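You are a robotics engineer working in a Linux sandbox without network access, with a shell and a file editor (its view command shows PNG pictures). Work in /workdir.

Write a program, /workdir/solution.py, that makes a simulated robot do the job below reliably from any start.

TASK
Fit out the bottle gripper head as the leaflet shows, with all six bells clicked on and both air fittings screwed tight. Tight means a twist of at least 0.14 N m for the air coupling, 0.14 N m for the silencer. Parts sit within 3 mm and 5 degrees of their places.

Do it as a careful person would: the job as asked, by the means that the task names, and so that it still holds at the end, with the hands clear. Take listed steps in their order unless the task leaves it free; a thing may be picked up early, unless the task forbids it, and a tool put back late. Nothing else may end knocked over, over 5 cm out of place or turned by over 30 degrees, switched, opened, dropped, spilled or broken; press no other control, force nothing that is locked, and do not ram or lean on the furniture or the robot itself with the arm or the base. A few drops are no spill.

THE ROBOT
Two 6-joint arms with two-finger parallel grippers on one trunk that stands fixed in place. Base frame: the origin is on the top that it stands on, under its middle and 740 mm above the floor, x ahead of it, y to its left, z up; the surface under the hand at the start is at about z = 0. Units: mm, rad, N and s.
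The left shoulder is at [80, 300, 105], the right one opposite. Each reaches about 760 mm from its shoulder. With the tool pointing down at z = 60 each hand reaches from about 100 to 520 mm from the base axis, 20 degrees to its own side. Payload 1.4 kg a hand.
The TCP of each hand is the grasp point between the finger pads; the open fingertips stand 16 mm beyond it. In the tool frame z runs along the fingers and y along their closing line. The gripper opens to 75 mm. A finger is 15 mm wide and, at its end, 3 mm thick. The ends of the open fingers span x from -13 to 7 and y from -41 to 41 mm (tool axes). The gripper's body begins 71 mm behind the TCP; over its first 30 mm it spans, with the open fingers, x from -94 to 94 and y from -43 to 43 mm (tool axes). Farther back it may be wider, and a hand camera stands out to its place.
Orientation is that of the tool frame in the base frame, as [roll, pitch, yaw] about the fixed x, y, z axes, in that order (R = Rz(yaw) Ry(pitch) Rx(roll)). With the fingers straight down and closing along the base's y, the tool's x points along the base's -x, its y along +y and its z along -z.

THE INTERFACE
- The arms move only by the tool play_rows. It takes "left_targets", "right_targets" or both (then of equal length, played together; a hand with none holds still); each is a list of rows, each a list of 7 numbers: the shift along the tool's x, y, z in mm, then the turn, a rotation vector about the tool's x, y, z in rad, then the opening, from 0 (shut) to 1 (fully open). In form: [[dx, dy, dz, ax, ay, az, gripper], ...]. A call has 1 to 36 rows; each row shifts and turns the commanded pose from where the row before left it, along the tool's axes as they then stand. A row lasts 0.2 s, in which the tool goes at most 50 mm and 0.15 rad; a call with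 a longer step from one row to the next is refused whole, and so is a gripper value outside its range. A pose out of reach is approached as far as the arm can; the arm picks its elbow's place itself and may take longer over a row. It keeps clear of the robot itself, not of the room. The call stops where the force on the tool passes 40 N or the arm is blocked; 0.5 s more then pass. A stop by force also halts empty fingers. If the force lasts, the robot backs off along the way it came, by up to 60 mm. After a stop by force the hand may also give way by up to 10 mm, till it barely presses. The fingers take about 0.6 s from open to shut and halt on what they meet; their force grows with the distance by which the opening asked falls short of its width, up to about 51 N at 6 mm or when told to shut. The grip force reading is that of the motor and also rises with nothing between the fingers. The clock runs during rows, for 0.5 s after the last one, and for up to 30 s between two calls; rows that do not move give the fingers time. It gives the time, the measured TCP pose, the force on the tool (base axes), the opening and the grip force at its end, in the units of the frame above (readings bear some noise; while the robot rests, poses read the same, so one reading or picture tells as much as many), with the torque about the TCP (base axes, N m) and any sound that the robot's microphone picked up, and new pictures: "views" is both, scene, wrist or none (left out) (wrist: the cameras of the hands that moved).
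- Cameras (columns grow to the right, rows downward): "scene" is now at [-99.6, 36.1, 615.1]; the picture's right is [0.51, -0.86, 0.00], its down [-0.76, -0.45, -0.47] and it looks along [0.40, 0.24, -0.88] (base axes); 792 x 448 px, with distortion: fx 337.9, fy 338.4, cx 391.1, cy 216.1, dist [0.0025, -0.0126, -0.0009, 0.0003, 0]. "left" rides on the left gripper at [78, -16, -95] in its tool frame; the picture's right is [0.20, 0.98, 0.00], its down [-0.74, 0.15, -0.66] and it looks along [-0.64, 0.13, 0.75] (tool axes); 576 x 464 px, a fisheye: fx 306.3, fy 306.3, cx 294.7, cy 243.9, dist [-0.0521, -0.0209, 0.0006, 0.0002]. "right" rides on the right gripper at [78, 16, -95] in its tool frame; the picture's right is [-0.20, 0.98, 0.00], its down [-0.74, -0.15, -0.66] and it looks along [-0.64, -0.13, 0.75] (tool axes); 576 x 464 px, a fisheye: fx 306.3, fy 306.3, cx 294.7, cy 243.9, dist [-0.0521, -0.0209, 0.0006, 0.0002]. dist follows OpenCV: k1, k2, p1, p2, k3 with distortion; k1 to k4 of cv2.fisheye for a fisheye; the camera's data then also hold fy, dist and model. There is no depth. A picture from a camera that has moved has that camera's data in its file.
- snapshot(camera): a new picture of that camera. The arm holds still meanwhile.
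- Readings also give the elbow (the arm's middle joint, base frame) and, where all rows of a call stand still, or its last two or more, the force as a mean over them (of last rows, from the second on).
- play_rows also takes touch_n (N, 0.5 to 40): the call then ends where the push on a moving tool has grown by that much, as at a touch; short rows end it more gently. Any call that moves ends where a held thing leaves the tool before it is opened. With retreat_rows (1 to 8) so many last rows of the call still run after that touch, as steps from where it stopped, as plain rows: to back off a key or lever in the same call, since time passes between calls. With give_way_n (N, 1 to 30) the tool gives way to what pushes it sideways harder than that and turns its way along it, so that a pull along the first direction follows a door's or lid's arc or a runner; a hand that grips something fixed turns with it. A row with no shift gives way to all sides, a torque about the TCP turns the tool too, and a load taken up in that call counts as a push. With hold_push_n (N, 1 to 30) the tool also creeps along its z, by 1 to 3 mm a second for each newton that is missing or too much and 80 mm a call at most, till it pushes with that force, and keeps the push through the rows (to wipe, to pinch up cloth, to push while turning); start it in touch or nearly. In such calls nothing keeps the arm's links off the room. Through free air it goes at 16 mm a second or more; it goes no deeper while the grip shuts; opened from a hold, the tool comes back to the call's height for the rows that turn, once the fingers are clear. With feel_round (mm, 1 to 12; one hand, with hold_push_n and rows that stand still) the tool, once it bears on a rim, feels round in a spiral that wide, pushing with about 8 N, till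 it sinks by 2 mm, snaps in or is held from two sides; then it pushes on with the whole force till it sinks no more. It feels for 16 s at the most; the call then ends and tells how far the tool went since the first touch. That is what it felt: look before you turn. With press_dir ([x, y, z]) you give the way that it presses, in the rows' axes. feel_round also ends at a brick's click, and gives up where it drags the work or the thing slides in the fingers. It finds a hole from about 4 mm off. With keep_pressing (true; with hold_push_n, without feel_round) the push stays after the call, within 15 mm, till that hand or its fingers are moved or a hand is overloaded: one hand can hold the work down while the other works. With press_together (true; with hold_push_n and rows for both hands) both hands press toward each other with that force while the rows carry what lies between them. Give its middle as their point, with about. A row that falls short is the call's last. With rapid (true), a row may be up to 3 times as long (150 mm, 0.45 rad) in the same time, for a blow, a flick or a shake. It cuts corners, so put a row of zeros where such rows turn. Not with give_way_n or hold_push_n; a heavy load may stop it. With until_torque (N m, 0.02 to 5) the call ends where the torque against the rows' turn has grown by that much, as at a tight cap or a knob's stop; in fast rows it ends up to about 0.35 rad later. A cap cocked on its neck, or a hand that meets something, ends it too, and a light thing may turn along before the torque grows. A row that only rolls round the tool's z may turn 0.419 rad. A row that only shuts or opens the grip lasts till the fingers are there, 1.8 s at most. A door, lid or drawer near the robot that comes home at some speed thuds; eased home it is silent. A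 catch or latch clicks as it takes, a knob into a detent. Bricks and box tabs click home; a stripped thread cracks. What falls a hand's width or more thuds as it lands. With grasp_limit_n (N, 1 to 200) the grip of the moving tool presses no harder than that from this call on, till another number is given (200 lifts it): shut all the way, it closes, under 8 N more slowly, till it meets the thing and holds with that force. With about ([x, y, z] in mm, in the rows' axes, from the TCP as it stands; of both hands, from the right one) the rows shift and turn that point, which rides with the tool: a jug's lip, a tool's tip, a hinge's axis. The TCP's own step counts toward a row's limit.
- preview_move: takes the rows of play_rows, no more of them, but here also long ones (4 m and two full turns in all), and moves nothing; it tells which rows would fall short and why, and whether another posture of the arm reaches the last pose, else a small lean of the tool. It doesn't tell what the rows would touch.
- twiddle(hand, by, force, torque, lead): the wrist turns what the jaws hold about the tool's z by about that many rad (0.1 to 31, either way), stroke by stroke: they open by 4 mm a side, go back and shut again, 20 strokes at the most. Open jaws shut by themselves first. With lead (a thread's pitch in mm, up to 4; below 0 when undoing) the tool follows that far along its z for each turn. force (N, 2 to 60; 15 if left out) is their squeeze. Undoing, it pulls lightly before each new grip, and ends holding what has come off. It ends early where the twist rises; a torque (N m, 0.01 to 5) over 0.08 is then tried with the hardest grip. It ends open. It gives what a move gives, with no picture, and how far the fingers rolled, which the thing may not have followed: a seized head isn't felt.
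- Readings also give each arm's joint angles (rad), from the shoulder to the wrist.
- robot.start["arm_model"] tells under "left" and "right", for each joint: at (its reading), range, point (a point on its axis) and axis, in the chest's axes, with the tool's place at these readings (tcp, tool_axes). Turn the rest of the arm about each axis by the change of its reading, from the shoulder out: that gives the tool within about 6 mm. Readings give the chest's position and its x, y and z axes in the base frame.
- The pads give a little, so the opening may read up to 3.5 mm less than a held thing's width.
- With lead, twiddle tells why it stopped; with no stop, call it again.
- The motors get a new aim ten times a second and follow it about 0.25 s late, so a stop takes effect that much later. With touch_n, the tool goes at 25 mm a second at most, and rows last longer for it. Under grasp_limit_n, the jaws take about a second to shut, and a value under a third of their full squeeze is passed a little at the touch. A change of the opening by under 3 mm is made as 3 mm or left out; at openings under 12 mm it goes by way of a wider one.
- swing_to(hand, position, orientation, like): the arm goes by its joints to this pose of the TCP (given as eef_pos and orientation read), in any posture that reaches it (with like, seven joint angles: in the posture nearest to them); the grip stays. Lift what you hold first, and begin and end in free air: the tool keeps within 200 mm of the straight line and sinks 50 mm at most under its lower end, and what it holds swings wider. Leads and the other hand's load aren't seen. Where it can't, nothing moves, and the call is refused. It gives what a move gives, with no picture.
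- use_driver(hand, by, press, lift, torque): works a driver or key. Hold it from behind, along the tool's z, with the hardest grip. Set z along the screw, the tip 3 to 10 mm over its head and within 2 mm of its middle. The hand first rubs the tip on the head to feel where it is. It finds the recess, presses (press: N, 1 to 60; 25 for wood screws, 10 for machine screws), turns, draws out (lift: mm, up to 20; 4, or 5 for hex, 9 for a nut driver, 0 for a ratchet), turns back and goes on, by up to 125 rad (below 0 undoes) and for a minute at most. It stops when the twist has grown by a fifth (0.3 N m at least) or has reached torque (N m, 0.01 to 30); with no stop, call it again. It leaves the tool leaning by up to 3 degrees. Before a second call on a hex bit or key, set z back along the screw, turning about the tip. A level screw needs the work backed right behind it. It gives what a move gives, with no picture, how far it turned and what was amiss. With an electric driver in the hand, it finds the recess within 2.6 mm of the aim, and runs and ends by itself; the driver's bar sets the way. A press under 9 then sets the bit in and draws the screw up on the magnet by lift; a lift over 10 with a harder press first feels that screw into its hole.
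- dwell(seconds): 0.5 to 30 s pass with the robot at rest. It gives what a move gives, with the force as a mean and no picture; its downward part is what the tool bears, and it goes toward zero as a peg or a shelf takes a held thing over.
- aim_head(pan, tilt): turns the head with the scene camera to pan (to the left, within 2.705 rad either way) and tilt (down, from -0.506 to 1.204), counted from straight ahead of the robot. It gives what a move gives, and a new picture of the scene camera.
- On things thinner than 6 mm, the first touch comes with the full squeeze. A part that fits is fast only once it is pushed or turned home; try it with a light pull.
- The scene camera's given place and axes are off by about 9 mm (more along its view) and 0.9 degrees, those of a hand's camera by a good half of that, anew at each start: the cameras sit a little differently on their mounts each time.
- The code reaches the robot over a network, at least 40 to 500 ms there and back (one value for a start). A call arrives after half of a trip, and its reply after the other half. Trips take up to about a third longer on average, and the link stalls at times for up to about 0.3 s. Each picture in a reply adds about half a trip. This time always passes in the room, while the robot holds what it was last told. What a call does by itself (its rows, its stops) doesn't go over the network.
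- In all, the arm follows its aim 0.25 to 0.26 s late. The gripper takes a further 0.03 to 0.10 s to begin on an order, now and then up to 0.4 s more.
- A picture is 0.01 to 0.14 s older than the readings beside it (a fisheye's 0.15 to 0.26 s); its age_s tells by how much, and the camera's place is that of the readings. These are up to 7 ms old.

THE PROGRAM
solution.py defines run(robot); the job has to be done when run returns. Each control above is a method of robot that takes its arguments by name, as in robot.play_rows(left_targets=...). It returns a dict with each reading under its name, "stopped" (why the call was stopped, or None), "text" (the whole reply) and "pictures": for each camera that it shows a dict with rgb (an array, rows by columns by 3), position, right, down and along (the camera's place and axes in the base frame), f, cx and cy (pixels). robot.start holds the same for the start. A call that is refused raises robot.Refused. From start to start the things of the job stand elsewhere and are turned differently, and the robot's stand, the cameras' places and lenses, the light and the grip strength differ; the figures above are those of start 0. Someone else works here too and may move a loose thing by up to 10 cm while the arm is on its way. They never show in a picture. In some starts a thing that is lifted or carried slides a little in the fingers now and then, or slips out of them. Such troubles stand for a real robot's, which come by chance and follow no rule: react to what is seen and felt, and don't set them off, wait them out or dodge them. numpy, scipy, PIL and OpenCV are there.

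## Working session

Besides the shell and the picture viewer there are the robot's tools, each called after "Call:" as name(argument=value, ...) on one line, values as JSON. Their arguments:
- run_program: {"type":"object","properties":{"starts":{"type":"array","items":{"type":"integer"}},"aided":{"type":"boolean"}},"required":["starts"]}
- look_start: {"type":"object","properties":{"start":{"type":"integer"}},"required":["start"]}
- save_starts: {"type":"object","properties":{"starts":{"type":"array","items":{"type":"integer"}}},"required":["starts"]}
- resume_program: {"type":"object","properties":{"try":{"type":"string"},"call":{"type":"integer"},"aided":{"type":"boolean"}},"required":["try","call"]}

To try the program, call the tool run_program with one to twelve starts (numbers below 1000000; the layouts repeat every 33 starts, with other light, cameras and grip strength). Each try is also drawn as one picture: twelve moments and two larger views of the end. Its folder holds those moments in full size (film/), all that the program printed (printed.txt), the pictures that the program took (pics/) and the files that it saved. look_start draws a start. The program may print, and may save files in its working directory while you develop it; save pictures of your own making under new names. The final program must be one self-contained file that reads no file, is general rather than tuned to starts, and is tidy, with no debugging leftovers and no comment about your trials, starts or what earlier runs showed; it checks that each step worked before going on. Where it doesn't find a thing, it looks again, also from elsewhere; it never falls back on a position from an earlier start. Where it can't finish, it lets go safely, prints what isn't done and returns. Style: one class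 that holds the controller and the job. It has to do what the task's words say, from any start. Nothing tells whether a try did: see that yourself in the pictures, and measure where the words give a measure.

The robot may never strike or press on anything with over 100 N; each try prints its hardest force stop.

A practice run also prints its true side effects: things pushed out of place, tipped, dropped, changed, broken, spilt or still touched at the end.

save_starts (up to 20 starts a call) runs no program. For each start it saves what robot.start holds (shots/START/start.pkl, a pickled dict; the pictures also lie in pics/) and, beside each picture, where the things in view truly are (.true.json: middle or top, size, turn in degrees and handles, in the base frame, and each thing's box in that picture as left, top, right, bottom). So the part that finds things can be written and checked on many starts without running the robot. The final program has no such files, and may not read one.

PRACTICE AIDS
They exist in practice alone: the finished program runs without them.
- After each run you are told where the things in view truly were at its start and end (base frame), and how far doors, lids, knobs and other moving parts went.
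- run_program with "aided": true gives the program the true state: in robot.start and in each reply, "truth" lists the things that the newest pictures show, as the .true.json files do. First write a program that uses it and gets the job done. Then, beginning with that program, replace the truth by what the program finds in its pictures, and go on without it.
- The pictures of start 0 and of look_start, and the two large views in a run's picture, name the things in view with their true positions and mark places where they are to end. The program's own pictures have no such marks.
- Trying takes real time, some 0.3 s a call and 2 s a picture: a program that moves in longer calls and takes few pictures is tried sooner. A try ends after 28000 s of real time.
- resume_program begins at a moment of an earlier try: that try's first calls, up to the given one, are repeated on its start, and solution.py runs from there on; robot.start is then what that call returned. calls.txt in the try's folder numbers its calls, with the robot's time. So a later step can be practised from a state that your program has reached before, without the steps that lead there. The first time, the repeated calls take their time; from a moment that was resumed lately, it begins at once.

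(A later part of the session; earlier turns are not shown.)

```bash
cd /workdir && ls && wc -l src/*.py && cat src/a_head.py src/b_geom.py
```

```text
build.py
cams5.pkl
core.py
crop.py
dev.py
dump.py
e1.py
e2.py
e3.py
fake.py
kin.py
lib0.py
mont.py
off.py
par5.pkl
pics
plates.pkl
q1.py
q2.py
q3.py
q4.py
r1.py
r2.py
r3.py
r4.py
runs
shots
solution.py
src
src_bak1
start0
t1.py
t2.py
t3.py
t4.py
t5.py
t6.py
t7.py
t8.py
t9.py
tools.py
v
vis0.py
vis1.py
x0.py
x1.py
x2.py
x3.py
x4.py
x5.py
x6.py
  103 src/a_head.py
  138 src/b_geom.py
  390 src/c_vision.py
  120 src/d_room.py
  419 src/e_job.py
  169 src/f_job.py
  322 src/g_job.py
    4 src/z_run.py
 1665 total
"""Fits out the bottle gripper head: six pins, six sleeves, six bells, the air coupling, the silencer.

The arms' readings are some degrees off, so each arm is first calibrated against the head's plate with
its own camera. Parts are then found by colour, measured by fitting their outlines, and steered home
by eye. Lengths are in mm, angles in rad; a pose is a 4 x 4 matrix.
"""
from types import SimpleNamespace as Record

import cv2
import numpy as np
from scipy.spatial.transform import Rotation

# ---------------------------------------------------------------- the robot

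SIDE = {"left": 1, "right": -1}
JOINT_LOW = np.array([-2.583, -1.536, 0.035, -1.536, 0.035, -2.059])
JOINT_HIGH = np.array([3.019, 2.059, 3.054, 1.536, 3.107, 2.059])
FULL_OPENING = 75.0
# A finger from its tip up: tool z, tool x of its swept back edge, thickness.
FINGER = np.array([(15.5, -5.2, 2.7), (5, -14, 4.6), (-4, -22, 6.3), (-13, -30, 8), (-30, -45, 15),
                   (-45, -65, 22), (-55, -88, 25), (-70, -90, 25)])
FINGER_FRONT = 6.0
PAD = 8.0  # tool z of the point between the pads that a part is gripped at
LOOKING, CRUISING = 80.0, 160.0  # heights of the tool for a close look at the table, and on its way
LEEWAY = 0.08
YAWS = np.arange(24) * np.pi / 12
LEANS = np.array([-0.62, -0.2, 0.0, 0.17, 0.35, 0.52, 0.68, 0.82])
PARKED = np.array([-2.0, 0.0, 1.2, 1.4, 1.57, 0.0])
TUCKED = np.array([0.0, -0.3, 1.6, 1.4, 1.57, 0.0])
# Its outline as the hand's camera sees it, from the back edge round the tip: x, y beyond the pad, z.
FINGERTIP = np.array([(-22.17, 0.31, -3.96), (-5.21, 0.1, 14.74), (5.22, 0.25, 15.07), (6.01, 2.74, 15.08),
                      (5.88, 7.79, -12.29), (5.82, 21.51, -45.01)])
# An arm's errors: joint zeros, base shift and tilt, camera shift and tilt, sag of four joints per N m.
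ARM_MEAN = np.r_[np.zeros(18), np.radians([0.03, 0.15, 0.2, 0.5])]
ARM_SPREAD = np.r_[np.radians([1.2, 1.2, 1.2, 2.5, 2.5, 2.5]), [12.0, 12.0, 4.0], np.radians([1.0, 1.2, 1.0]),
                   [3.5] * 3, np.radians([0.4] * 3), np.radians([0.06, 0.12, 0.3, 0.4])]

# The mast, and an arm's foot about its shoulder, as posts: x, y, radius, top.
MAST = [(0, 0, 38, 600), (0, 0, 62, 30)]
ARM_FOOT = np.array([(0, 0, 60, 160), (0, -70, 50, 12), (0, 70, 50, 12)])

# ---------------------------------------------------------------- the kit

PLATE_HALF = (74.2, 169.3)
PLATE_TOP = 33.7
RIM_TOP = 57.9
PORT_TOP = 38.6
STUD_TOP = 50.1
SOCKETS = [np.array([x, y, 0.0]) for x in (41.26, -41.26) for y in (82.52, 0.0, -82.52)]
FEET = [(x, y, 20, 18) for x in (86, -86) for y in (117, -117)]
PORTS = {"coupling": np.array([0.0, 146.0, 0.0]), "silencer": np.array([0.0, -146.0, 0.0])}

# An edge is sought in brightness (either way round) or where a colour, or darkness, ends.
BRIGHTNESS, BLUE, RED, YELLOW, GREEN, DARK = range(6)


def solid(colour, tubes=(), rings=(), walls=(), inner=()):
    """A turned body: tubes (r, bore, z0, z1) hide things; rings (r, z) and walls (r0, z0, r1, z1) give
    its outline, and inner rings (r, z) show as brightness edges."""
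    return Record(colour=colour, tubes=tubes, rings=rings, walls=walls, inner=inner)


SOCKET = solid(BRIGHTNESS, [(22.5, 20.1, PLATE_TOP, RIM_TOP)], walls=[(22.9, 36, 22.9, 55)],
               inner=[(22.5, RIM_TOP), (20.1, RIM_TOP), (22.9, PLATE_TOP)])
AIR_HOLE = solid(DARK, rings=[(2.75, 34.0)])
STUD = solid(YELLOW, [(4.9, 0, PORT_TOP, STUD_TOP)], [(4.9, STUD_TOP)], [(4.9, 41, 4.9, 48)])
PORT = {kind: solid(colour, [(15.8, 0, 34.0, PORT_TOP)], [(15.8, 34.0), (16.1, PORT_TOP)])
        for kind, colour in (("coupling", GREEN), ("silencer", DARK))}
SHAPE = {
    "pin": [solid(BLUE, [(18.85, 0, 3.6, 4.2), (6.37, 0, 4.2, 33.5), (5, 0, 33.5, 35.6)],
                  [(18.85, 3.6), (18.85, 4.2), (6.37, 33.5), (5, 35.6)], [(6.37, 7, 6.37, 32)])],
    "sleeve": [solid(RED, [(18.83, 15, 1.5, 4), (18, 15, 4, 30), (18.83, 15.9, 30, 32.6), (18, 15.9, 32.6, 33.9)],
                     [(18.83, 1.5), (18.83, 32.6)], [(18, 6, 18, 28)], [(15.9, 33.9)])],
    "bell": [solid(YELLOW, [(26.5, 24.15, 0.3, 49.25)], [(26.6, 0.3), (26.7, 49.25)],
                   [(26.55, 2, 26.55, 47)], [(24.15, 49.8)])],
    "coupling": [solid(GREEN, [(13.4, 0, 0.3, 22)], [(13.4, 0.3), (13.4, 22)], [(13.4, 2, 13.4, 20)]),
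                 solid(YELLOW, [(6.8, 0, 22, 28.7), (4.8, 0, 28.7, 35), (5.5, 0, 35, 38), (4.3, 0, 38, 43.5)],
                       [(6.8, 22), (6.8, 28.7), (5.5, 35), (5.5, 38), (4.3, 43.5)],
                       [(6.8, 23, 6.8, 27.7), (4.8, 29.7, 4.8, 34), (5.5, 35.5, 5.5, 37.5), (4.3, 39, 4.3, 42.5)])],
    "silencer": [solid(DARK, [(13.4, 0, 0.3, 22)], [(13.4, 0.3), (13.4, 22)], [(13.4, 2, 13.4, 20)]),
                 solid(RED, [(11, 0, 22, 23), (9.5, 0, 23, 34), (8.1, 0, 34, 46)], [(8.1, 46)], [(11, 24, 8.3, 45)])],
}

# For each kind of part: radius, height; height and radius of its coloured mark; the height it is gripped at
# when standing and when lying; its width there, and the opening that holds it; the height of its seat, how
# far over that it rests till it is clicked or screwed home, and comes clear; its tilt and height when it lies.
PART = {
    "pin": Record(radius=19, height=36, mark=(10, 13), grip=(28, 19), width=12.8, shut=0,
                  seat=34.0, rest=0.0, depth=25, lying=(1.97, 19.0)),
    "sleeve": Record(radius=19, height=34, mark=(17, 20), grip=(29, 17), width=37.5, shut=28,
                     seat=39.0, rest=0.0, depth=32, lying=(1.571, 19.0)),
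    "bell": Record(radius=27, height=50, mark=(25, 29), grip=(36, 25), width=53.0, shut=0,
                   seat=46.2, rest=3.0, depth=27, lying=(1.571, 27.0)),
    "coupling": Record(radius=14, height=44, mark=(11, 14), grip=(16, 13), width=26.5, shut=0,
                       seat=38.6, rest=5.5, depth=12, lying=(1.571, 13.6)),
    "silencer": Record(radius=14, height=46, mark=(34, 11), grip=(16, 13), width=26.5, shut=0,
                       seat=38.6, rest=5.5, depth=12, lying=(1.571, 13.6)),
}
TIGHT = 0.25  # N m beyond the free-running twist, well over the 0.14 that is asked
LAYERS = ("pin", "sleeve", "bell")
# The leaflet stands behind the plate: half width, length, lean, and its usual place in the plate's frame.
LEAFLET_HALF, LEAFLET_LENGTH, LEAFLET_LEAN, LEAFLET_PLACE = 212.0, 301.0, 0.54, (243.0, 0.0, 0.0)

# ---------------------------------------------------------------- poses and kinematics


def pose(position=(0, 0, 0), turn=(0, 0, 0)):
    """Pose(s) from positions and rotation vectors."""
    position, turn = np.broadcast_arrays(np.asarray(position, float), np.asarray(turn, float))
    T = np.zeros(position.shape[:-1] + (4, 4))
    T[..., :3, :3] = Rotation.from_rotvec(np.array(turn)).as_matrix()
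    T[..., :3, 3], T[..., 3, 3] = position, 1
    return T


def hinge(axis, angle, position=(0, 0, 0)):
    """Pose(s) turned about the x, y or z axis (0, 1, 2)."""
    i, j = (axis + 1) % 3, (axis + 2) % 3
    T = np.zeros(np.shape(angle) + (4, 4))
    T[..., i, i] = T[..., j, j] = np.cos(angle)
    T[..., j, i], T[..., i, j] = np.sin(angle), -np.sin(angle)
    T[..., axis, axis], T[..., 3, 3], T[..., :3, 3] = 1, 1, position
    return T


def inverse(T):
    return np.linalg.inv(T)


def twist(T):
    """Shift and rotation vector of pose(s)."""
    return np.concatenate([T[..., :3, 3], Rotation.from_matrix(T[..., :3, :3]).as_rotvec()], -1)


def untwist(x):
    return pose(x[..., :3], x[..., 3:])


def carry(T, points):
    return np.asarray(points) @ np.swapaxes(T[..., :3, :3], -1, -2) + (T[:3, 3] if T.ndim == 2 else T[:, None, :3, 3])


def unit(v):
    return v / (np.linalg.norm(v, axis=-1, keepdims=True) + 1e-12)


def spread(shift, degrees):
    """Covariance of a twist."""
    return np.diag(np.r_[np.broadcast_to(shift, 3), np.radians(np.broadcast_to(degrees, 3))] ** 2)


def seen_from(T, covariance):
    """The covariance of a twist in the frame T, in the frame that T is given in."""
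    R = T[:3, :3]
    A = np.block([[R, np.cross(T[:3, 3], R.T).T], [np.zeros((3, 3)), R]])
    return A @ covariance @ A.T


def above(T, height):
    return pose((0, 0, height)) @ T


def righted(T):
    """The pose with its z axis tipped upright the shortest way."""
    axis = unit(np.cross(T[:3, 2], (0, 0, 1)))
    return pose(T[:3, 3], axis * np.arccos(np.clip(T[2, 2], -1, 1))) @ pose(-T[:3, 3]) @ T


def shoulder(hand):
    return np.array([60.0, 300.0 * SIDE[hand], 105.0])


def links(hand, q):
    """Frames of shoulder, elbow, wrist pitch, wrist centre and tool for joint angles (..., 6)."""
    s = SIDE[hand]
    upper = hinge(2, -s * q[..., 0], shoulder(hand)) @ hinge(1, q[..., 1], (20, 0, 0))
    fore = upper @ hinge(1, q[..., 2], (0, 0, 264))
    pitch = fore @ hinge(1, q[..., 3], (-60, 0, 245))
    wrist = pitch @ hinge(0, s * (np.pi / 2 - q[..., 4]), (0, 0, 74))
    return upper, fore, pitch, wrist, wrist @ hinge(2, -s * q[..., 5]) @ hinge(2, 0, (44, 0, 166.3))


def joints(hand, T):
    """Joint angles for tool pose(s); NaN beyond the arm's length."""
    s = SIDE[hand]
    w = (T @ [-44, 0, -166.3, 1])[..., :3] - shoulder(hand)
    yaw = np.arctan2(w[..., 1], w[..., 0])
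    A = hinge(2, -yaw) @ T
    swing = -np.arcsin(np.clip(A[..., 1, 2], -1, 1))
    pitch = np.arctan2(A[..., 0, 2], A[..., 2, 2]) % (2 * np.pi)
    C = hinge(0, -swing) @ hinge(1, -pitch) @ A
    r = np.hypot(w[..., 0], w[..., 1]) - 20 - 74 * np.sin(pitch)
    z = w[..., 2] - 74 * np.cos(pitch)
    fore = np.hypot(245, 60)
    cosine = (r * r + z * z - 264 ** 2 - fore ** 2) / (2 * 264 * fore)
    bend = np.arccos(np.where(abs(cosine) < 1, cosine, np.nan))
    lift = np.arctan2(r, z) - np.arctan2(fore * np.sin(bend), 264 + fore * np.cos(bend))
    elbow = bend + np.arctan2(60, 245)
    return np.stack([-s * yaw, lift, elbow, pitch - lift - elbow, np.pi / 2 - s * swing,
                     -s * np.arctan2(C[..., 1, 0], C[..., 0, 0])], -1)


def leeway(q):
    """How far joint angles stay from their limits; 150 mm short of a stretched arm count as a radian."""
    slack = 515 - 516 * np.cos(np.maximum(q[..., 2] - 0.24, 0) / 2)
    room = np.minimum(np.minimum(q - JOINT_LOW, JOINT_HIGH - q).min(-1), slack / 150)
    return np.nan_to_num(room, nan=-1.0)


def sagging(hand, q, errors):
    """True less read joint angles: zero errors and the sag under the arm's own weight."""
    upper, fore, pitch, wrist, tool = links(hand, q)
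    at = [T[..., :3, 3] for T in (upper, fore, pitch, wrist)]
    axes = [upper[..., :3, 1]] * 3 + [-SIDE[hand] * wrist[..., :3, 0]]
    centres = [(at[0] + at[1]) / 2, (at[1] + at[2]) / 2, 0.3 * at[2] + 0.7 * at[3], at[3] + 54 * tool[..., :3, 2]]
    weights = [12.7, 9.8, 4.4, 9.8]
    offset = np.zeros(np.shape(q)) + errors[:6]
    for j in range(4):
        lever = sum(w * (c - at[j]) for w, c in zip(weights[j:], centres[j:])) / 1000
        offset[..., j + 1] += errors[18 + j] * (lever[..., 0] * axes[j][..., 1] - lever[..., 1] * axes[j][..., 0])
    return offset


def footing(hand, errors):
    """How the arm's base truly stands."""
    return pose(shoulder(hand) + errors[6:9], errors[9:12]) @ pose(-shoulder(hand))


def true_tool(hand, q, errors):
    return footing(hand, errors) @ links(hand, q + sagging(hand, q, errors))[-1]


def camera_mount(hand, errors):
    s = SIDE[hand]
    down, along = unit(np.array([-0.7385, 0.1528 * s, -0.6567])), unit(np.array([-0.643, 0.1333 * s, 0.7542]))
    right = unit(np.cross(down, along))
    T = pose(np.array([78, -16 * s, -95]) + errors[12:15], errors[15:18])
    T[:3, :3] = T[:3, :3] @ np.column_stack([right, np.cross(along, right), along])
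    return T
```

```bash
cd /workdir && cat src/c_vision.py
```

```text
# ---------------------------------------------------------------- pictures


def develop(picture):
    """A picture with its lens, white-balanced and split into the channels that edges are sought in."""
    rgb = picture["rgb"].astype(np.float32)
    view = Record(focal=np.array([picture["f"], picture.get("fy", picture["f"])]), fields={},
                  centre=np.array([picture["cx"], picture["cy"]]), dist=np.array(picture["dist"], float),
                  fisheye=picture["model"] == "fisheye", pose=pose(picture["position"]))
    u, _, vt = np.linalg.svd(np.column_stack([picture["right"], picture["down"], picture["along"]]))
    view.pose[:3, :3] = u @ vt
    rows, columns = np.indices(rgb.shape[:2])
    view.lit = np.zeros(rgb.shape[:2], bool)
    view.lit[3:-3, 3:-3] = True
    if view.fisheye:
        view.lit &= np.hypot(columns - view.centre[0], rows - view.centre[1]) < 0.98 * view.focal[0]
    sample = rgb[view.lit][::7]
    sample = sample[(sample.min(1) > 50) & (sample.max(1) < 245)]
    view.rgb = rgb / np.median(sample / sample.mean(1, keepdims=True), 0) * (150 / np.median(sample))
    r, g, b = cv2.split(cv2.GaussianBlur(view.rgb, (0, 0), 0.6))
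    grey = (r + g + b) / 3
    view.channels = [grey, b - (r + g) / 2, r - (g + b) / 2, (r + g) / 2 - b, g - (r + b) / 2, -grey]
    view.free = view.lit.copy()
    return view


def project(view, P):
    """Pixels of points in the camera's frame."""
    k = view.dist
    if view.fisheye:
        r = np.hypot(P[..., 0], P[..., 1]) + 1e-9
        t = np.minimum(np.arctan2(r, P[..., 2]), 1.35)
        scale = t * (1 + t ** 2 * (k[0] + t ** 2 * (k[1] + t ** 2 * (k[2] + t ** 2 * k[3])))) / r
        return P[..., :2] * scale[..., None] * view.focal + view.centre
    z = np.maximum(P[..., 2], 1e-3)
    x, y = np.clip(P[..., 0] / z, -1.7, 1.7), np.clip(P[..., 1] / z, -1.2, 1.2)
    r2 = x * x + y * y
    d = 1 + r2 * (k[0] + r2 * (k[1] + r2 * k[4]))
    return np.stack([x * d + 2 * k[2] * x * y + k[3] * (r2 + 2 * x * x),
                     y * d + k[2] * (r2 + 2 * y * y) + 2 * k[3] * x * y], -1) * view.focal + view.centre


def pixels(view, points):
    """Pixels of points in the base frame."""
    return project(view, carry(inverse(view.pose), points))


def ground(view, uv, z):
    """The points at height z that pixels show; NaN for those above the horizon."""
    K = np.array([[view.focal[0], 0, view.centre[0]], [0, view.focal[1], view.centre[1]], [0, 0, 1]])
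    undistort = cv2.fisheye.undistortPoints if view.fisheye else cv2.undistortPoints
    flat = undistort(np.array(uv, float).reshape(-1, 1, 2), K, view.dist).reshape(-1, 2)
    rays = np.column_stack([flat, np.ones(len(flat))]) @ view.pose[:3, :3].T
    eye = view.pose[:3, 3]
    return eye + rays * ((z - eye[2]) / np.where(rays[:, 2] < -0.05, rays[:, 2], np.nan))[:, None]


def lookup(mask, uv):
    """A mask's values at pixels; False outside the picture."""
    i = np.rint(np.nan_to_num(uv, nan=-1)).astype(int)
    inside = (i >= 0).all(-1) & (i < mask.shape[::-1]).all(-1)
    return inside & mask[i[..., 1] * inside, i[..., 0] * inside]


def cover(mask, uv, border=0):
    """Clears the convex hull of some pixels in a mask."""
    hull = cv2.convexHull(np.rint(uv).astype(np.int32))
    cv2.fillConvexPoly(mask.view(np.uint8), hull, 0)
    if border:
        cv2.polylines(mask.view(np.uint8), [hull], True, 0, 2 * border)


def colour_masks(view):
    hue, saturation, value = cv2.split(cv2.cvtColor(cv2.GaussianBlur(view.rgb, (0, 0), 0.7) / 255, cv2.COLOR_RGB2HSV))
    vivid = view.free & (value * saturation > 0.07)
    return {"pin": vivid & (hue > 205) & (hue < 240) & (saturation > 0.5),
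            "sleeve": vivid & ((hue < 17) | (hue > 350)) & (saturation > 0.55),
            "bell": vivid & (hue > 35) & (hue < 60) & (saturation > 0.6),
            "coupling": vivid & (hue > 110) & (hue < 170) & (saturation > 0.4),
            "silencer": vivid & (hue > 18) & (hue < 35) & (saturation > 0.4)}


def blobs(mask, least):
    """Centre and area of a mask's patches."""
    count, _, stats, centres = cv2.connectedComponentsWithStats(mask.astype(np.uint8))
    return [(centres[i], stats[i, 4]) for i in range(1, count) if stats[i, 4] >= least]


# ---------------------------------------------------------------- fitting outlines


def crossed(points, eye, tubes, beyond=False):
    """Which tubes (x, y, r, bore, z0, z1) lie on each point's line of sight, in front or also beyond."""
    (px, py, pz), (dx, dy, dz) = points.T[..., None], (eye - points).T[..., None]
    dz = np.where(abs(dz) < 1e-6, 1e-6, dz)
    ta, tb = (tubes[:, 4] + 0.15 - pz) / dz, (tubes[:, 5] - 0.15 - pz) / dz
    t0, t1 = np.maximum(np.minimum(ta, tb), -3 if beyond else 0), np.minimum(np.maximum(ta, tb), 1)
    ox, oy = px - tubes[:, 0], py - tubes[:, 1]
    nearest = np.clip(-(ox * dx + oy * dy) / (dx * dx + dy * dy + 1e-9), t0, np.maximum(t0, t1))
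    least, first, last = (np.hypot(ox + t * dx, oy + t * dy) for t in (nearest, t0, t1))
    return (t1 > t0) & (least < tubes[:, 2] - 0.15) & (beyond | (np.maximum(first, last) > tubes[:, 3] + 0.15))


def line_edges(a, b, outward, colour, step):
    """Edge points along a line, as rows of: point, tangent, outward direction, colour."""
    a, b = np.array(a, float), np.array(b, float)
    count = int(np.linalg.norm(b - a) / step) + 1
    t = (np.arange(count)[:, None] + 0.5) / count
    return np.column_stack([a + t * (b - a), np.tile([*unit(b - a), *outward, colour], (count, 1))])


def outline(bodies, eye, step=3.0, lines=(), screens=()):
    """The edge points of upright (solid, place) pairs that show from eye; screens only hide things."""
    rows = [line_edges(a, b, (0, 0, 1), BRIGHTNESS, 2 * step) for a, b in lines]
    for body, place in bodies:
        for colour, rings in ((body.colour, body.rings), (BRIGHTNESS, body.inner)):
            for r, z in rings:
                a = np.linspace(0, 2 * np.pi, max(10, int(2 * np.pi * r / step)), endpoint=False)
                out = np.column_stack([np.cos(a), np.sin(a), 0 * a])
                rows.append(np.column_stack([place + r * out + [0, 0, z], np.cross([0, 0, 1], out), out, 0 * a + colour]))
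        e = eye - place
        for r0, z0, r1, z1 in body.walls:
            cosine = (r0 + (r1 - r0) / (z1 - z0) * (e[2] - z0)) / (np.hypot(e[0], e[1]) + 1e-9)
            for sign in (1, -1) if abs(cosine) < 0.9 else ():
                a = np.arctan2(e[1], e[0]) + sign * np.arccos(cosine)
                out = np.array([np.cos(a), np.sin(a), 0])
                rows.append(line_edges(place + r0 * out + [0, 0, z0], place + r1 * out + [0, 0, z1], out, body.colour, step))
    tubes = np.array([(p[0], p[1], r, bore, z0 + p[2], z1 + p[2], body.colour)
                      for body, p in [*bodies, *screens] for r, bore, z0, z1 in body.tubes])
    edges = np.vstack(rows)
    edges = edges[~crossed(edges[:, :3], eye, tubes).any(1)]
    same = (tubes[:, 6] == edges[:, 9:]) & (edges[:, 9:] != BRIGHTNESS)
    return edges[~(crossed(edges[:, :3], eye, tubes, True) & same).any(1)]


def part_model(kind, squash=1.0, screens=()):
    """A part's edge points as a function of the eye's place; a soft one may be squashed along its y."""
    scale, bodies = np.array([1, squash, 1]), [(body, np.zeros(3)) for body in SHAPE[kind]]
    return lambda eye: outline(bodies, eye / scale, 2.0, screens=screens) * [*scale, *scale, 1, 1, 1, 1]


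def finger_model(width):
    """The outline of the fingertips, in the tool's frame."""
    rows = []
    for s in (1, -1):
        back, heel, tip, corner, knee, root = (FINGERTIP + [0, width / 2, 0]) * [1, s, 1]
        rows += [line_edges(a, b, outward, DARK, step) for a, b, outward, step in (
            (back, heel, (0, -s, 0.3), 1.6), (heel, tip, (0, -s, 0.3), 1.3), (tip, corner, (0, 0, 1), 0.45),
            (corner, knee, (0, s, 0), 1.4), (knee, root, (0, s, 0), 3.0))]
    return lambda eye: np.vstack(rows)


def imaged(view, model, T):
    """A model's edge points at pose T in the camera: pixels, normals, colours, pixels per twist."""
    edges = model(inverse(T)[:3, 3])
    P = carry(T, edges[:, :3])
    uv = project(view, P)
    shown = lookup(view.free, uv) & (P[:, 2] > 10)
    edges, P, uv = edges[shown], P[shown], uv[shown]
    D = np.stack([project(view, P + 0.01 * axis) - uv for axis in T[:3, :3].T], -1) / 0.01
    tangent = np.einsum("nij,nj->ni", D, edges[:, 3:6])
    normal = unit(tangent[:, ::-1] * [1, -1])
    normal[np.einsum("ni,nij,nj->n", normal, D, edges[:, 6:9]) < 0] *= -1
    return uv, normal, edges[:, 9].astype(int), np.concatenate([D, np.cross(edges[:, None, :3], D)], -1)


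def nearest_edges(view, uv, normal, colour, reach):
    """Distance along each normal to the likeliest edge within reach, and that edge's strength."""
    steps = np.arange(-reach - 1, reach + 1.01, 0.5)
    grid = (uv[:, None] + normal[:, None] * steps[:, None]).astype(np.float32)
    profile = np.zeros(grid.shape[:2], np.float32)
    for c in np.unique(colour):
        profile[colour == c] = cv2.remap(view.channels[c], grid[colour == c], None, cv2.INTER_CUBIC,
                                         borderMode=cv2.BORDER_REPLICATE)
    fall = profile[:, :-2] - profile[:, 2:]
    fall[colour == BRIGHTNESS] = abs(fall[colour == BRIGHTNESS])
    a, b, c, steps = fall[:, :-2], fall[:, 1:-1], fall[:, 2:], steps[2:-2]
    merit = ((b >= a) & (b > c) & (b > 2.5)) * np.sqrt(abs(b)) * np.exp(-0.7 * (steps / reach) ** 2)
    best = np.arange(len(uv)), merit.argmax(1)
    a, b, c = a[best], b[best], c[best]
    found = merit[best] > 0
    return (steps[best[1]] + 0.25 * (a - c) / np.minimum(a - 2 * b + c, -1e-6)) * found, b * found


def refine(view, model, guess, covariance, start=None, reaches=(4, 2.5, 1.5, 1.5)):
    """Pulls a model's pose in the camera onto the edges nearby, held back by the guess's covariance."""
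    T, stiffness = guess if start is None else start, inverse(covariance)
    for reach in reaches:
        uv, normal, colour, J = imaged(view, model, T)
        if len(uv) < 12:
            return None
        gap, strength = nearest_edges(view, uv, normal, colour, reach)
        J = np.einsum("ni,nij->nj", normal, J)
        back, x = twist(inverse(T) @ guess), np.zeros(6)
        for share in (1, 0.6, 0.4, 0.3):
            weight = np.minimum(strength / 12, 1) / (1 + ((gap - J @ x) / max(0.5, reach * share)) ** 2) ** 2
            information = J.T @ (J * weight[:, None])
            x = np.linalg.solve(information + stiffness, J.T @ (weight * gap) + stiffness @ back)
        T = T @ untwist(x)
    hits = (strength > 4) & (abs(gap - J @ x) < 0.8)
    off = twist(inverse(guess) @ T)
    return Record(pose=T, information=information, pull=stiffness @ off, surprise=np.sqrt(off @ stiffness @ off),
                  score=hits.mean(), count=len(uv), uv=uv, hits=hits)


def edge_field(view, colour, blur):
    """Blurred edge directions of a channel as complex numbers; doubled in angle for brightness."""
    if (colour, blur) not in view.fields:
        gx, gy = (cv2.Sobel(view.channels[colour], -1, *order) / -8 for order in ((1, 0), (0, 1)))
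        size = np.hypot(gx, gy) + 1e-6
        field = ((gx + 1j * gy) / size) ** (2 if colour == BRIGHTNESS else 1) * size ** 2 / (size ** 2 + 25) * view.lit
        view.fields[colour, blur] = (cv2.GaussianBlur(field.real, (0, 0), blur)
                                     + 1j * cv2.GaussianBlur(field.imag, (0, 0), blur)) * np.hypot(1, blur / 1.5)
    return view.fields[colour, blur]


def agreement(view, uv, normal, colour, blur):
    """How well sets of edge points (sets, points, 2) lie on edges that run their way."""
    rows, columns = view.lit.shape
    index = np.clip(uv[..., 1] + 0.5, 0, rows - 1).astype(int) * columns + np.clip(uv[..., 0] + 0.5, 0, columns - 1).astype(int)
    total = np.zeros(len(uv))
    for c in np.unique(colour):
        own = colour == c
        turn = (normal[own] @ [1, -1j]) ** (2 if c == BRIGHTNESS else 1)
        total += (edge_field(view, c, blur).ravel()[index[:, own]] @ turn.astype(np.complex64)).real
    return total / len(colour)


def locate(view, model, guess, covariance):
    """Finds a model's pose in the camera anywhere within the guess's covariance."""
    uv, normal, colour, J = imaged(view, model, guess)
    if len(uv) < 12:
        return None
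    random = np.random.default_rng(0)
    few = random.permutation(len(uv))[:260]
    uv, normal, colour = uv[few], normal[few], colour[few]
    root = np.linalg.cholesky(covariance)
    _, sizes, axes = np.linalg.svd((J[few] @ root).reshape(-1, 6) / np.sqrt(len(few)), full_matrices=False)
    basis = root @ axes.T
    shifts = (J[few] @ basis).reshape(-1, 6).T.astype(np.float32)
    tries = random.normal(size=(int(np.clip(np.prod(1 + sizes / 1.2) * 30, 200, 16000)), 6)) * np.where(sizes > 1.5, 1.3, 0.3)
    for blur, keep in ((3.5, 40), (2.5, 30), (1.5, 20), (1.0, 12)):
        merit = np.concatenate([agreement(view, uv + (batch @ shifts).reshape(len(batch), -1, 2), normal, colour, blur)
                                for batch in np.array_split(tries, len(tries) // 2000 + 1)])
        merit -= 0.003 * (tries ** 2).sum(1)
        leaders = []
        for x in tries[np.argsort(-merit)[:600]]:
            if len(leaders) < keep and (not leaders or np.linalg.norm((leaders - x) * sizes, axis=1).min() > blur):
                leaders.append(x)
        jitter = random.normal(size=(60, 1, 6)) * np.minimum(0.45 * blur / (sizes + 1e-6), 0.6)
        tries = np.vstack([leaders, (leaders + jitter).reshape(-1, 6)])
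    fits = [refine(view, model, guess, covariance, guess @ untwist(basis @ x)) for x in leaders[:3 if sizes[0] > 4 else 1]]
    return max(filter(None, fits), key=lambda fit: fit.score - 0.002 * fit.surprise ** 2, default=None)


def plate_model(stages=(0,) * 6, fitted=(), step=3.5):
    """The plate's edges when each socket holds so many of pin, sleeve and bell."""
    bodies, screens = [], []
    for place, stage in zip(SOCKETS, stages):
        parts = [(SHAPE[kind][0], place + [0, 0, PART[kind].seat]) for kind in LAYERS[:stage]]
        bodies += [(SOCKET, place)] + [(AIR_HOLE, place + [0, -11, 0])] * (stage == 0) + parts[2:]
        screens += parts[:2]
    for kind, place in PORTS.items():
        bodies += [(PORT[kind], place)] + [(STUD, place)] * (kind not in fitted)
        screens += [(body, place + [0, 0, PORT_TOP]) for body in SHAPE[kind] if kind in fitted]
    corners = [(a * PLATE_HALF[0], b * PLATE_HALF[1], PLATE_TOP) for a, b in ((1, 1), (1, -1), (-1, -1), (-1, 1))]
    return lambda eye: outline(bodies, eye, step, list(zip(corners, corners[1:] + corners[:1])), screens)


def find_plate(view):
    """The plate in a scene picture: tries every turn about each green patch."""
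    model, to_camera, trials = plate_model(), inverse(view.pose), []
    nudges = np.array([(u, v) for u in range(-4, 5, 2) for v in range(-4, 5, 2)])[:, None]
    for centre, _ in blobs(colour_masks(view)["coupling"], 25):
        port = ground(view, centre, PORT_TOP)[0] * [1, 1, 0]
        if not np.linalg.norm(port) < 800:
            continue
        for yaw in np.radians(np.arange(-90, 91, 2.0)):
            T = to_camera @ hinge(2, yaw, port) @ pose(-PORTS["coupling"])
            uv, normal, colour, _ = imaged(view, model, T)
            if len(uv) > 300:
                trials.append((agreement(view, uv + nudges, normal, colour, 1.5).max(), T))
    trials.sort(key=lambda trial: -trial[0])
    fits = [locate(view, model, T, spread([7, 7, 7], [0.7, 0.7, 1.5])) for _, T in trials[:3]]
    return max(filter(None, fits), key=lambda fit: fit.score, default=None)


def leaflet_corners():
    return carry(hinge(1, LEAFLET_LEAN), [(0, y * LEAFLET_HALF, z * LEAFLET_LENGTH) for y, z in ((1, 1), (-1, 1), (-1, 0), (1, 0))])


def find_leaflet(view, plate):
    corners = leaflet_corners()
    edges = np.vstack([line_edges(corners[k], corners[k - 1], (0, 0, 1), BRIGHTNESS, 5) for k in range(4)])
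    return locate(view, lambda eye: edges, inverse(view.pose) @ plate @ pose(LEAFLET_PLACE), spread([25, 45, 1.5], [0.3, 1, 5]))


# ---------------------------------------------------------------- loose parts


def hoops(kind, inset=0.0):
    """For each tube of a part, the points round its two ends."""
    a = np.arange(12) * np.pi / 6
    return [np.vstack([np.column_stack([(r - inset) * np.cos(a), (r - inset) * np.sin(a), 0 * a + z]) for z in (z0, z1)])
            for body in SHAPE[kind] for r, _, z0, z1 in body.tubes]


def cover_part(mask, view, kind, T, border=2):
    for points in hoops(kind):
        cover(mask, pixels(view, carry(T, points)), border)


def cover_gripper(view, tool, width):
    """Takes the fingers and their housing out of a hand camera's picture."""
    for s in (1, -1):
        slices = [[(x, s * (width / 2 + y), z) for x, y in ((back, 0), (FINGER_FRONT, 0), (FINGER_FRONT, thickness))]
                  for z, back, thickness in FINGER]
        for lower, upper in zip(slices, slices[1:]):
            cover(view.free, pixels(view, carry(tool, lower + upper)), 2)
    housing = [(x, y, z) for x in (-94, 12) for y in (-48, 48) for z in (-58, -100)]
    cover(view.free, pixels(view, carry(tool, housing)), 2)


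def cover_balls(view, balls):
    P = carry(inverse(view.pose), balls[:, :3])
    for centre, uv, r in zip(P, project(view, P), balls[:, 3]):
        if centre[2] > r:
            cv2.circle(view.free.view(np.uint8), uv.astype(int).tolist(), int(view.focal[0] * r / centre[2]), 0, -1)


def tilt(T):
    return np.arccos(np.clip(T[..., 2, 2], -1, 1))


def on_table(T, slack):
    """Covariance of a part's pose when it rests on the table, so many mm from where it is thought to be."""
    return seen_from(inverse(T) @ pose(T[:3, 3]), spread([slack, slack, 1.5], [0.5, 0.5, 10]))


def blocked(room, points, eye):
    """Which points the plate or a post hides from the eye."""
    tubes = np.insert(room.posts, [3, 3], 0, 1)
    start, end = carry(inverse(room.plate), points), carry(inverse(room.plate), eye)
    corners = np.array([(-PLATE_HALF[0], -PLATE_HALF[1], 0), (*PLATE_HALF, PLATE_TOP)])[:, None]
    t = (corners - start) / (end - start + 1e-9)
    return crossed(points, eye, tubes).any(1) | (np.maximum(t.min(0).max(1), 0) < np.minimum(t.max(0).min(1), 1))


def fit_part(view, kind, T, covariance, room=None, **looks):
    """A part's fit with its pose in the base frame, or None where too little of its outline shows."""
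    whole = part_model(kind, **looks)

    def model(eye):
        edges = whole(eye)
        return edges[~blocked(room, carry(T, edges[:, :3]), view.pose[:3, 3])] if room else edges

    fit = locate(view, model, inverse(view.pose) @ T, covariance)
    if fit is None or fit.count < 0.4 * len(whole(inverse(fit.pose)[:3, 3])):
        return None
    fit.pose = view.pose @ fit.pose
    return fit


def identify(view, kind, centre, slack, room):
    """The best fit of a part to a coloured patch: standing, or else lying."""
    facts, model, to_camera = PART[kind], part_model(kind), inverse(view.pose)

    def over_patch(T):
        mark = carry(T, (0, 0, facts.mark[0]))
        return pose(ground(view, centre, mark[2])[0] - mark) @ T

    upright = fit_part(view, kind, over_patch(np.eye(4)), on_table(np.eye(4), slack), room)
    if upright and upright.score > 0.8 and kind in LAYERS:
        return upright
    nudges = np.array([(u, v) for u in range(-6, 7, 2) for v in range(-6, 7, 2)])[:, None]
    guesses = [hinge(2, yaw) @ hinge(1, facts.lying[0], (0, 0, facts.lying[1])) for yaw in np.arange(16) * np.pi / 8]
    trials = []
    for T in map(over_patch, guesses):
        uv, normal, colour, _ = imaged(view, model, to_camera @ T)
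        if len(uv) > 20:
            trials.append((agreement(view, uv + nudges, normal, colour, 2.5).max(), T))
    trials.sort(key=lambda trial: -trial[0])
    fits = [upright] + [fit_part(view, kind, T, on_table(T, slack), room) for _, T in trials[:2]]
    return max(filter(None, fits), key=lambda fit: fit.score + 0.1 * (fit is upright and kind in LAYERS), default=None)


def middle(thing):
    return carry(thing.pose, (0, 0, PART[thing.kind].height / 2))
```

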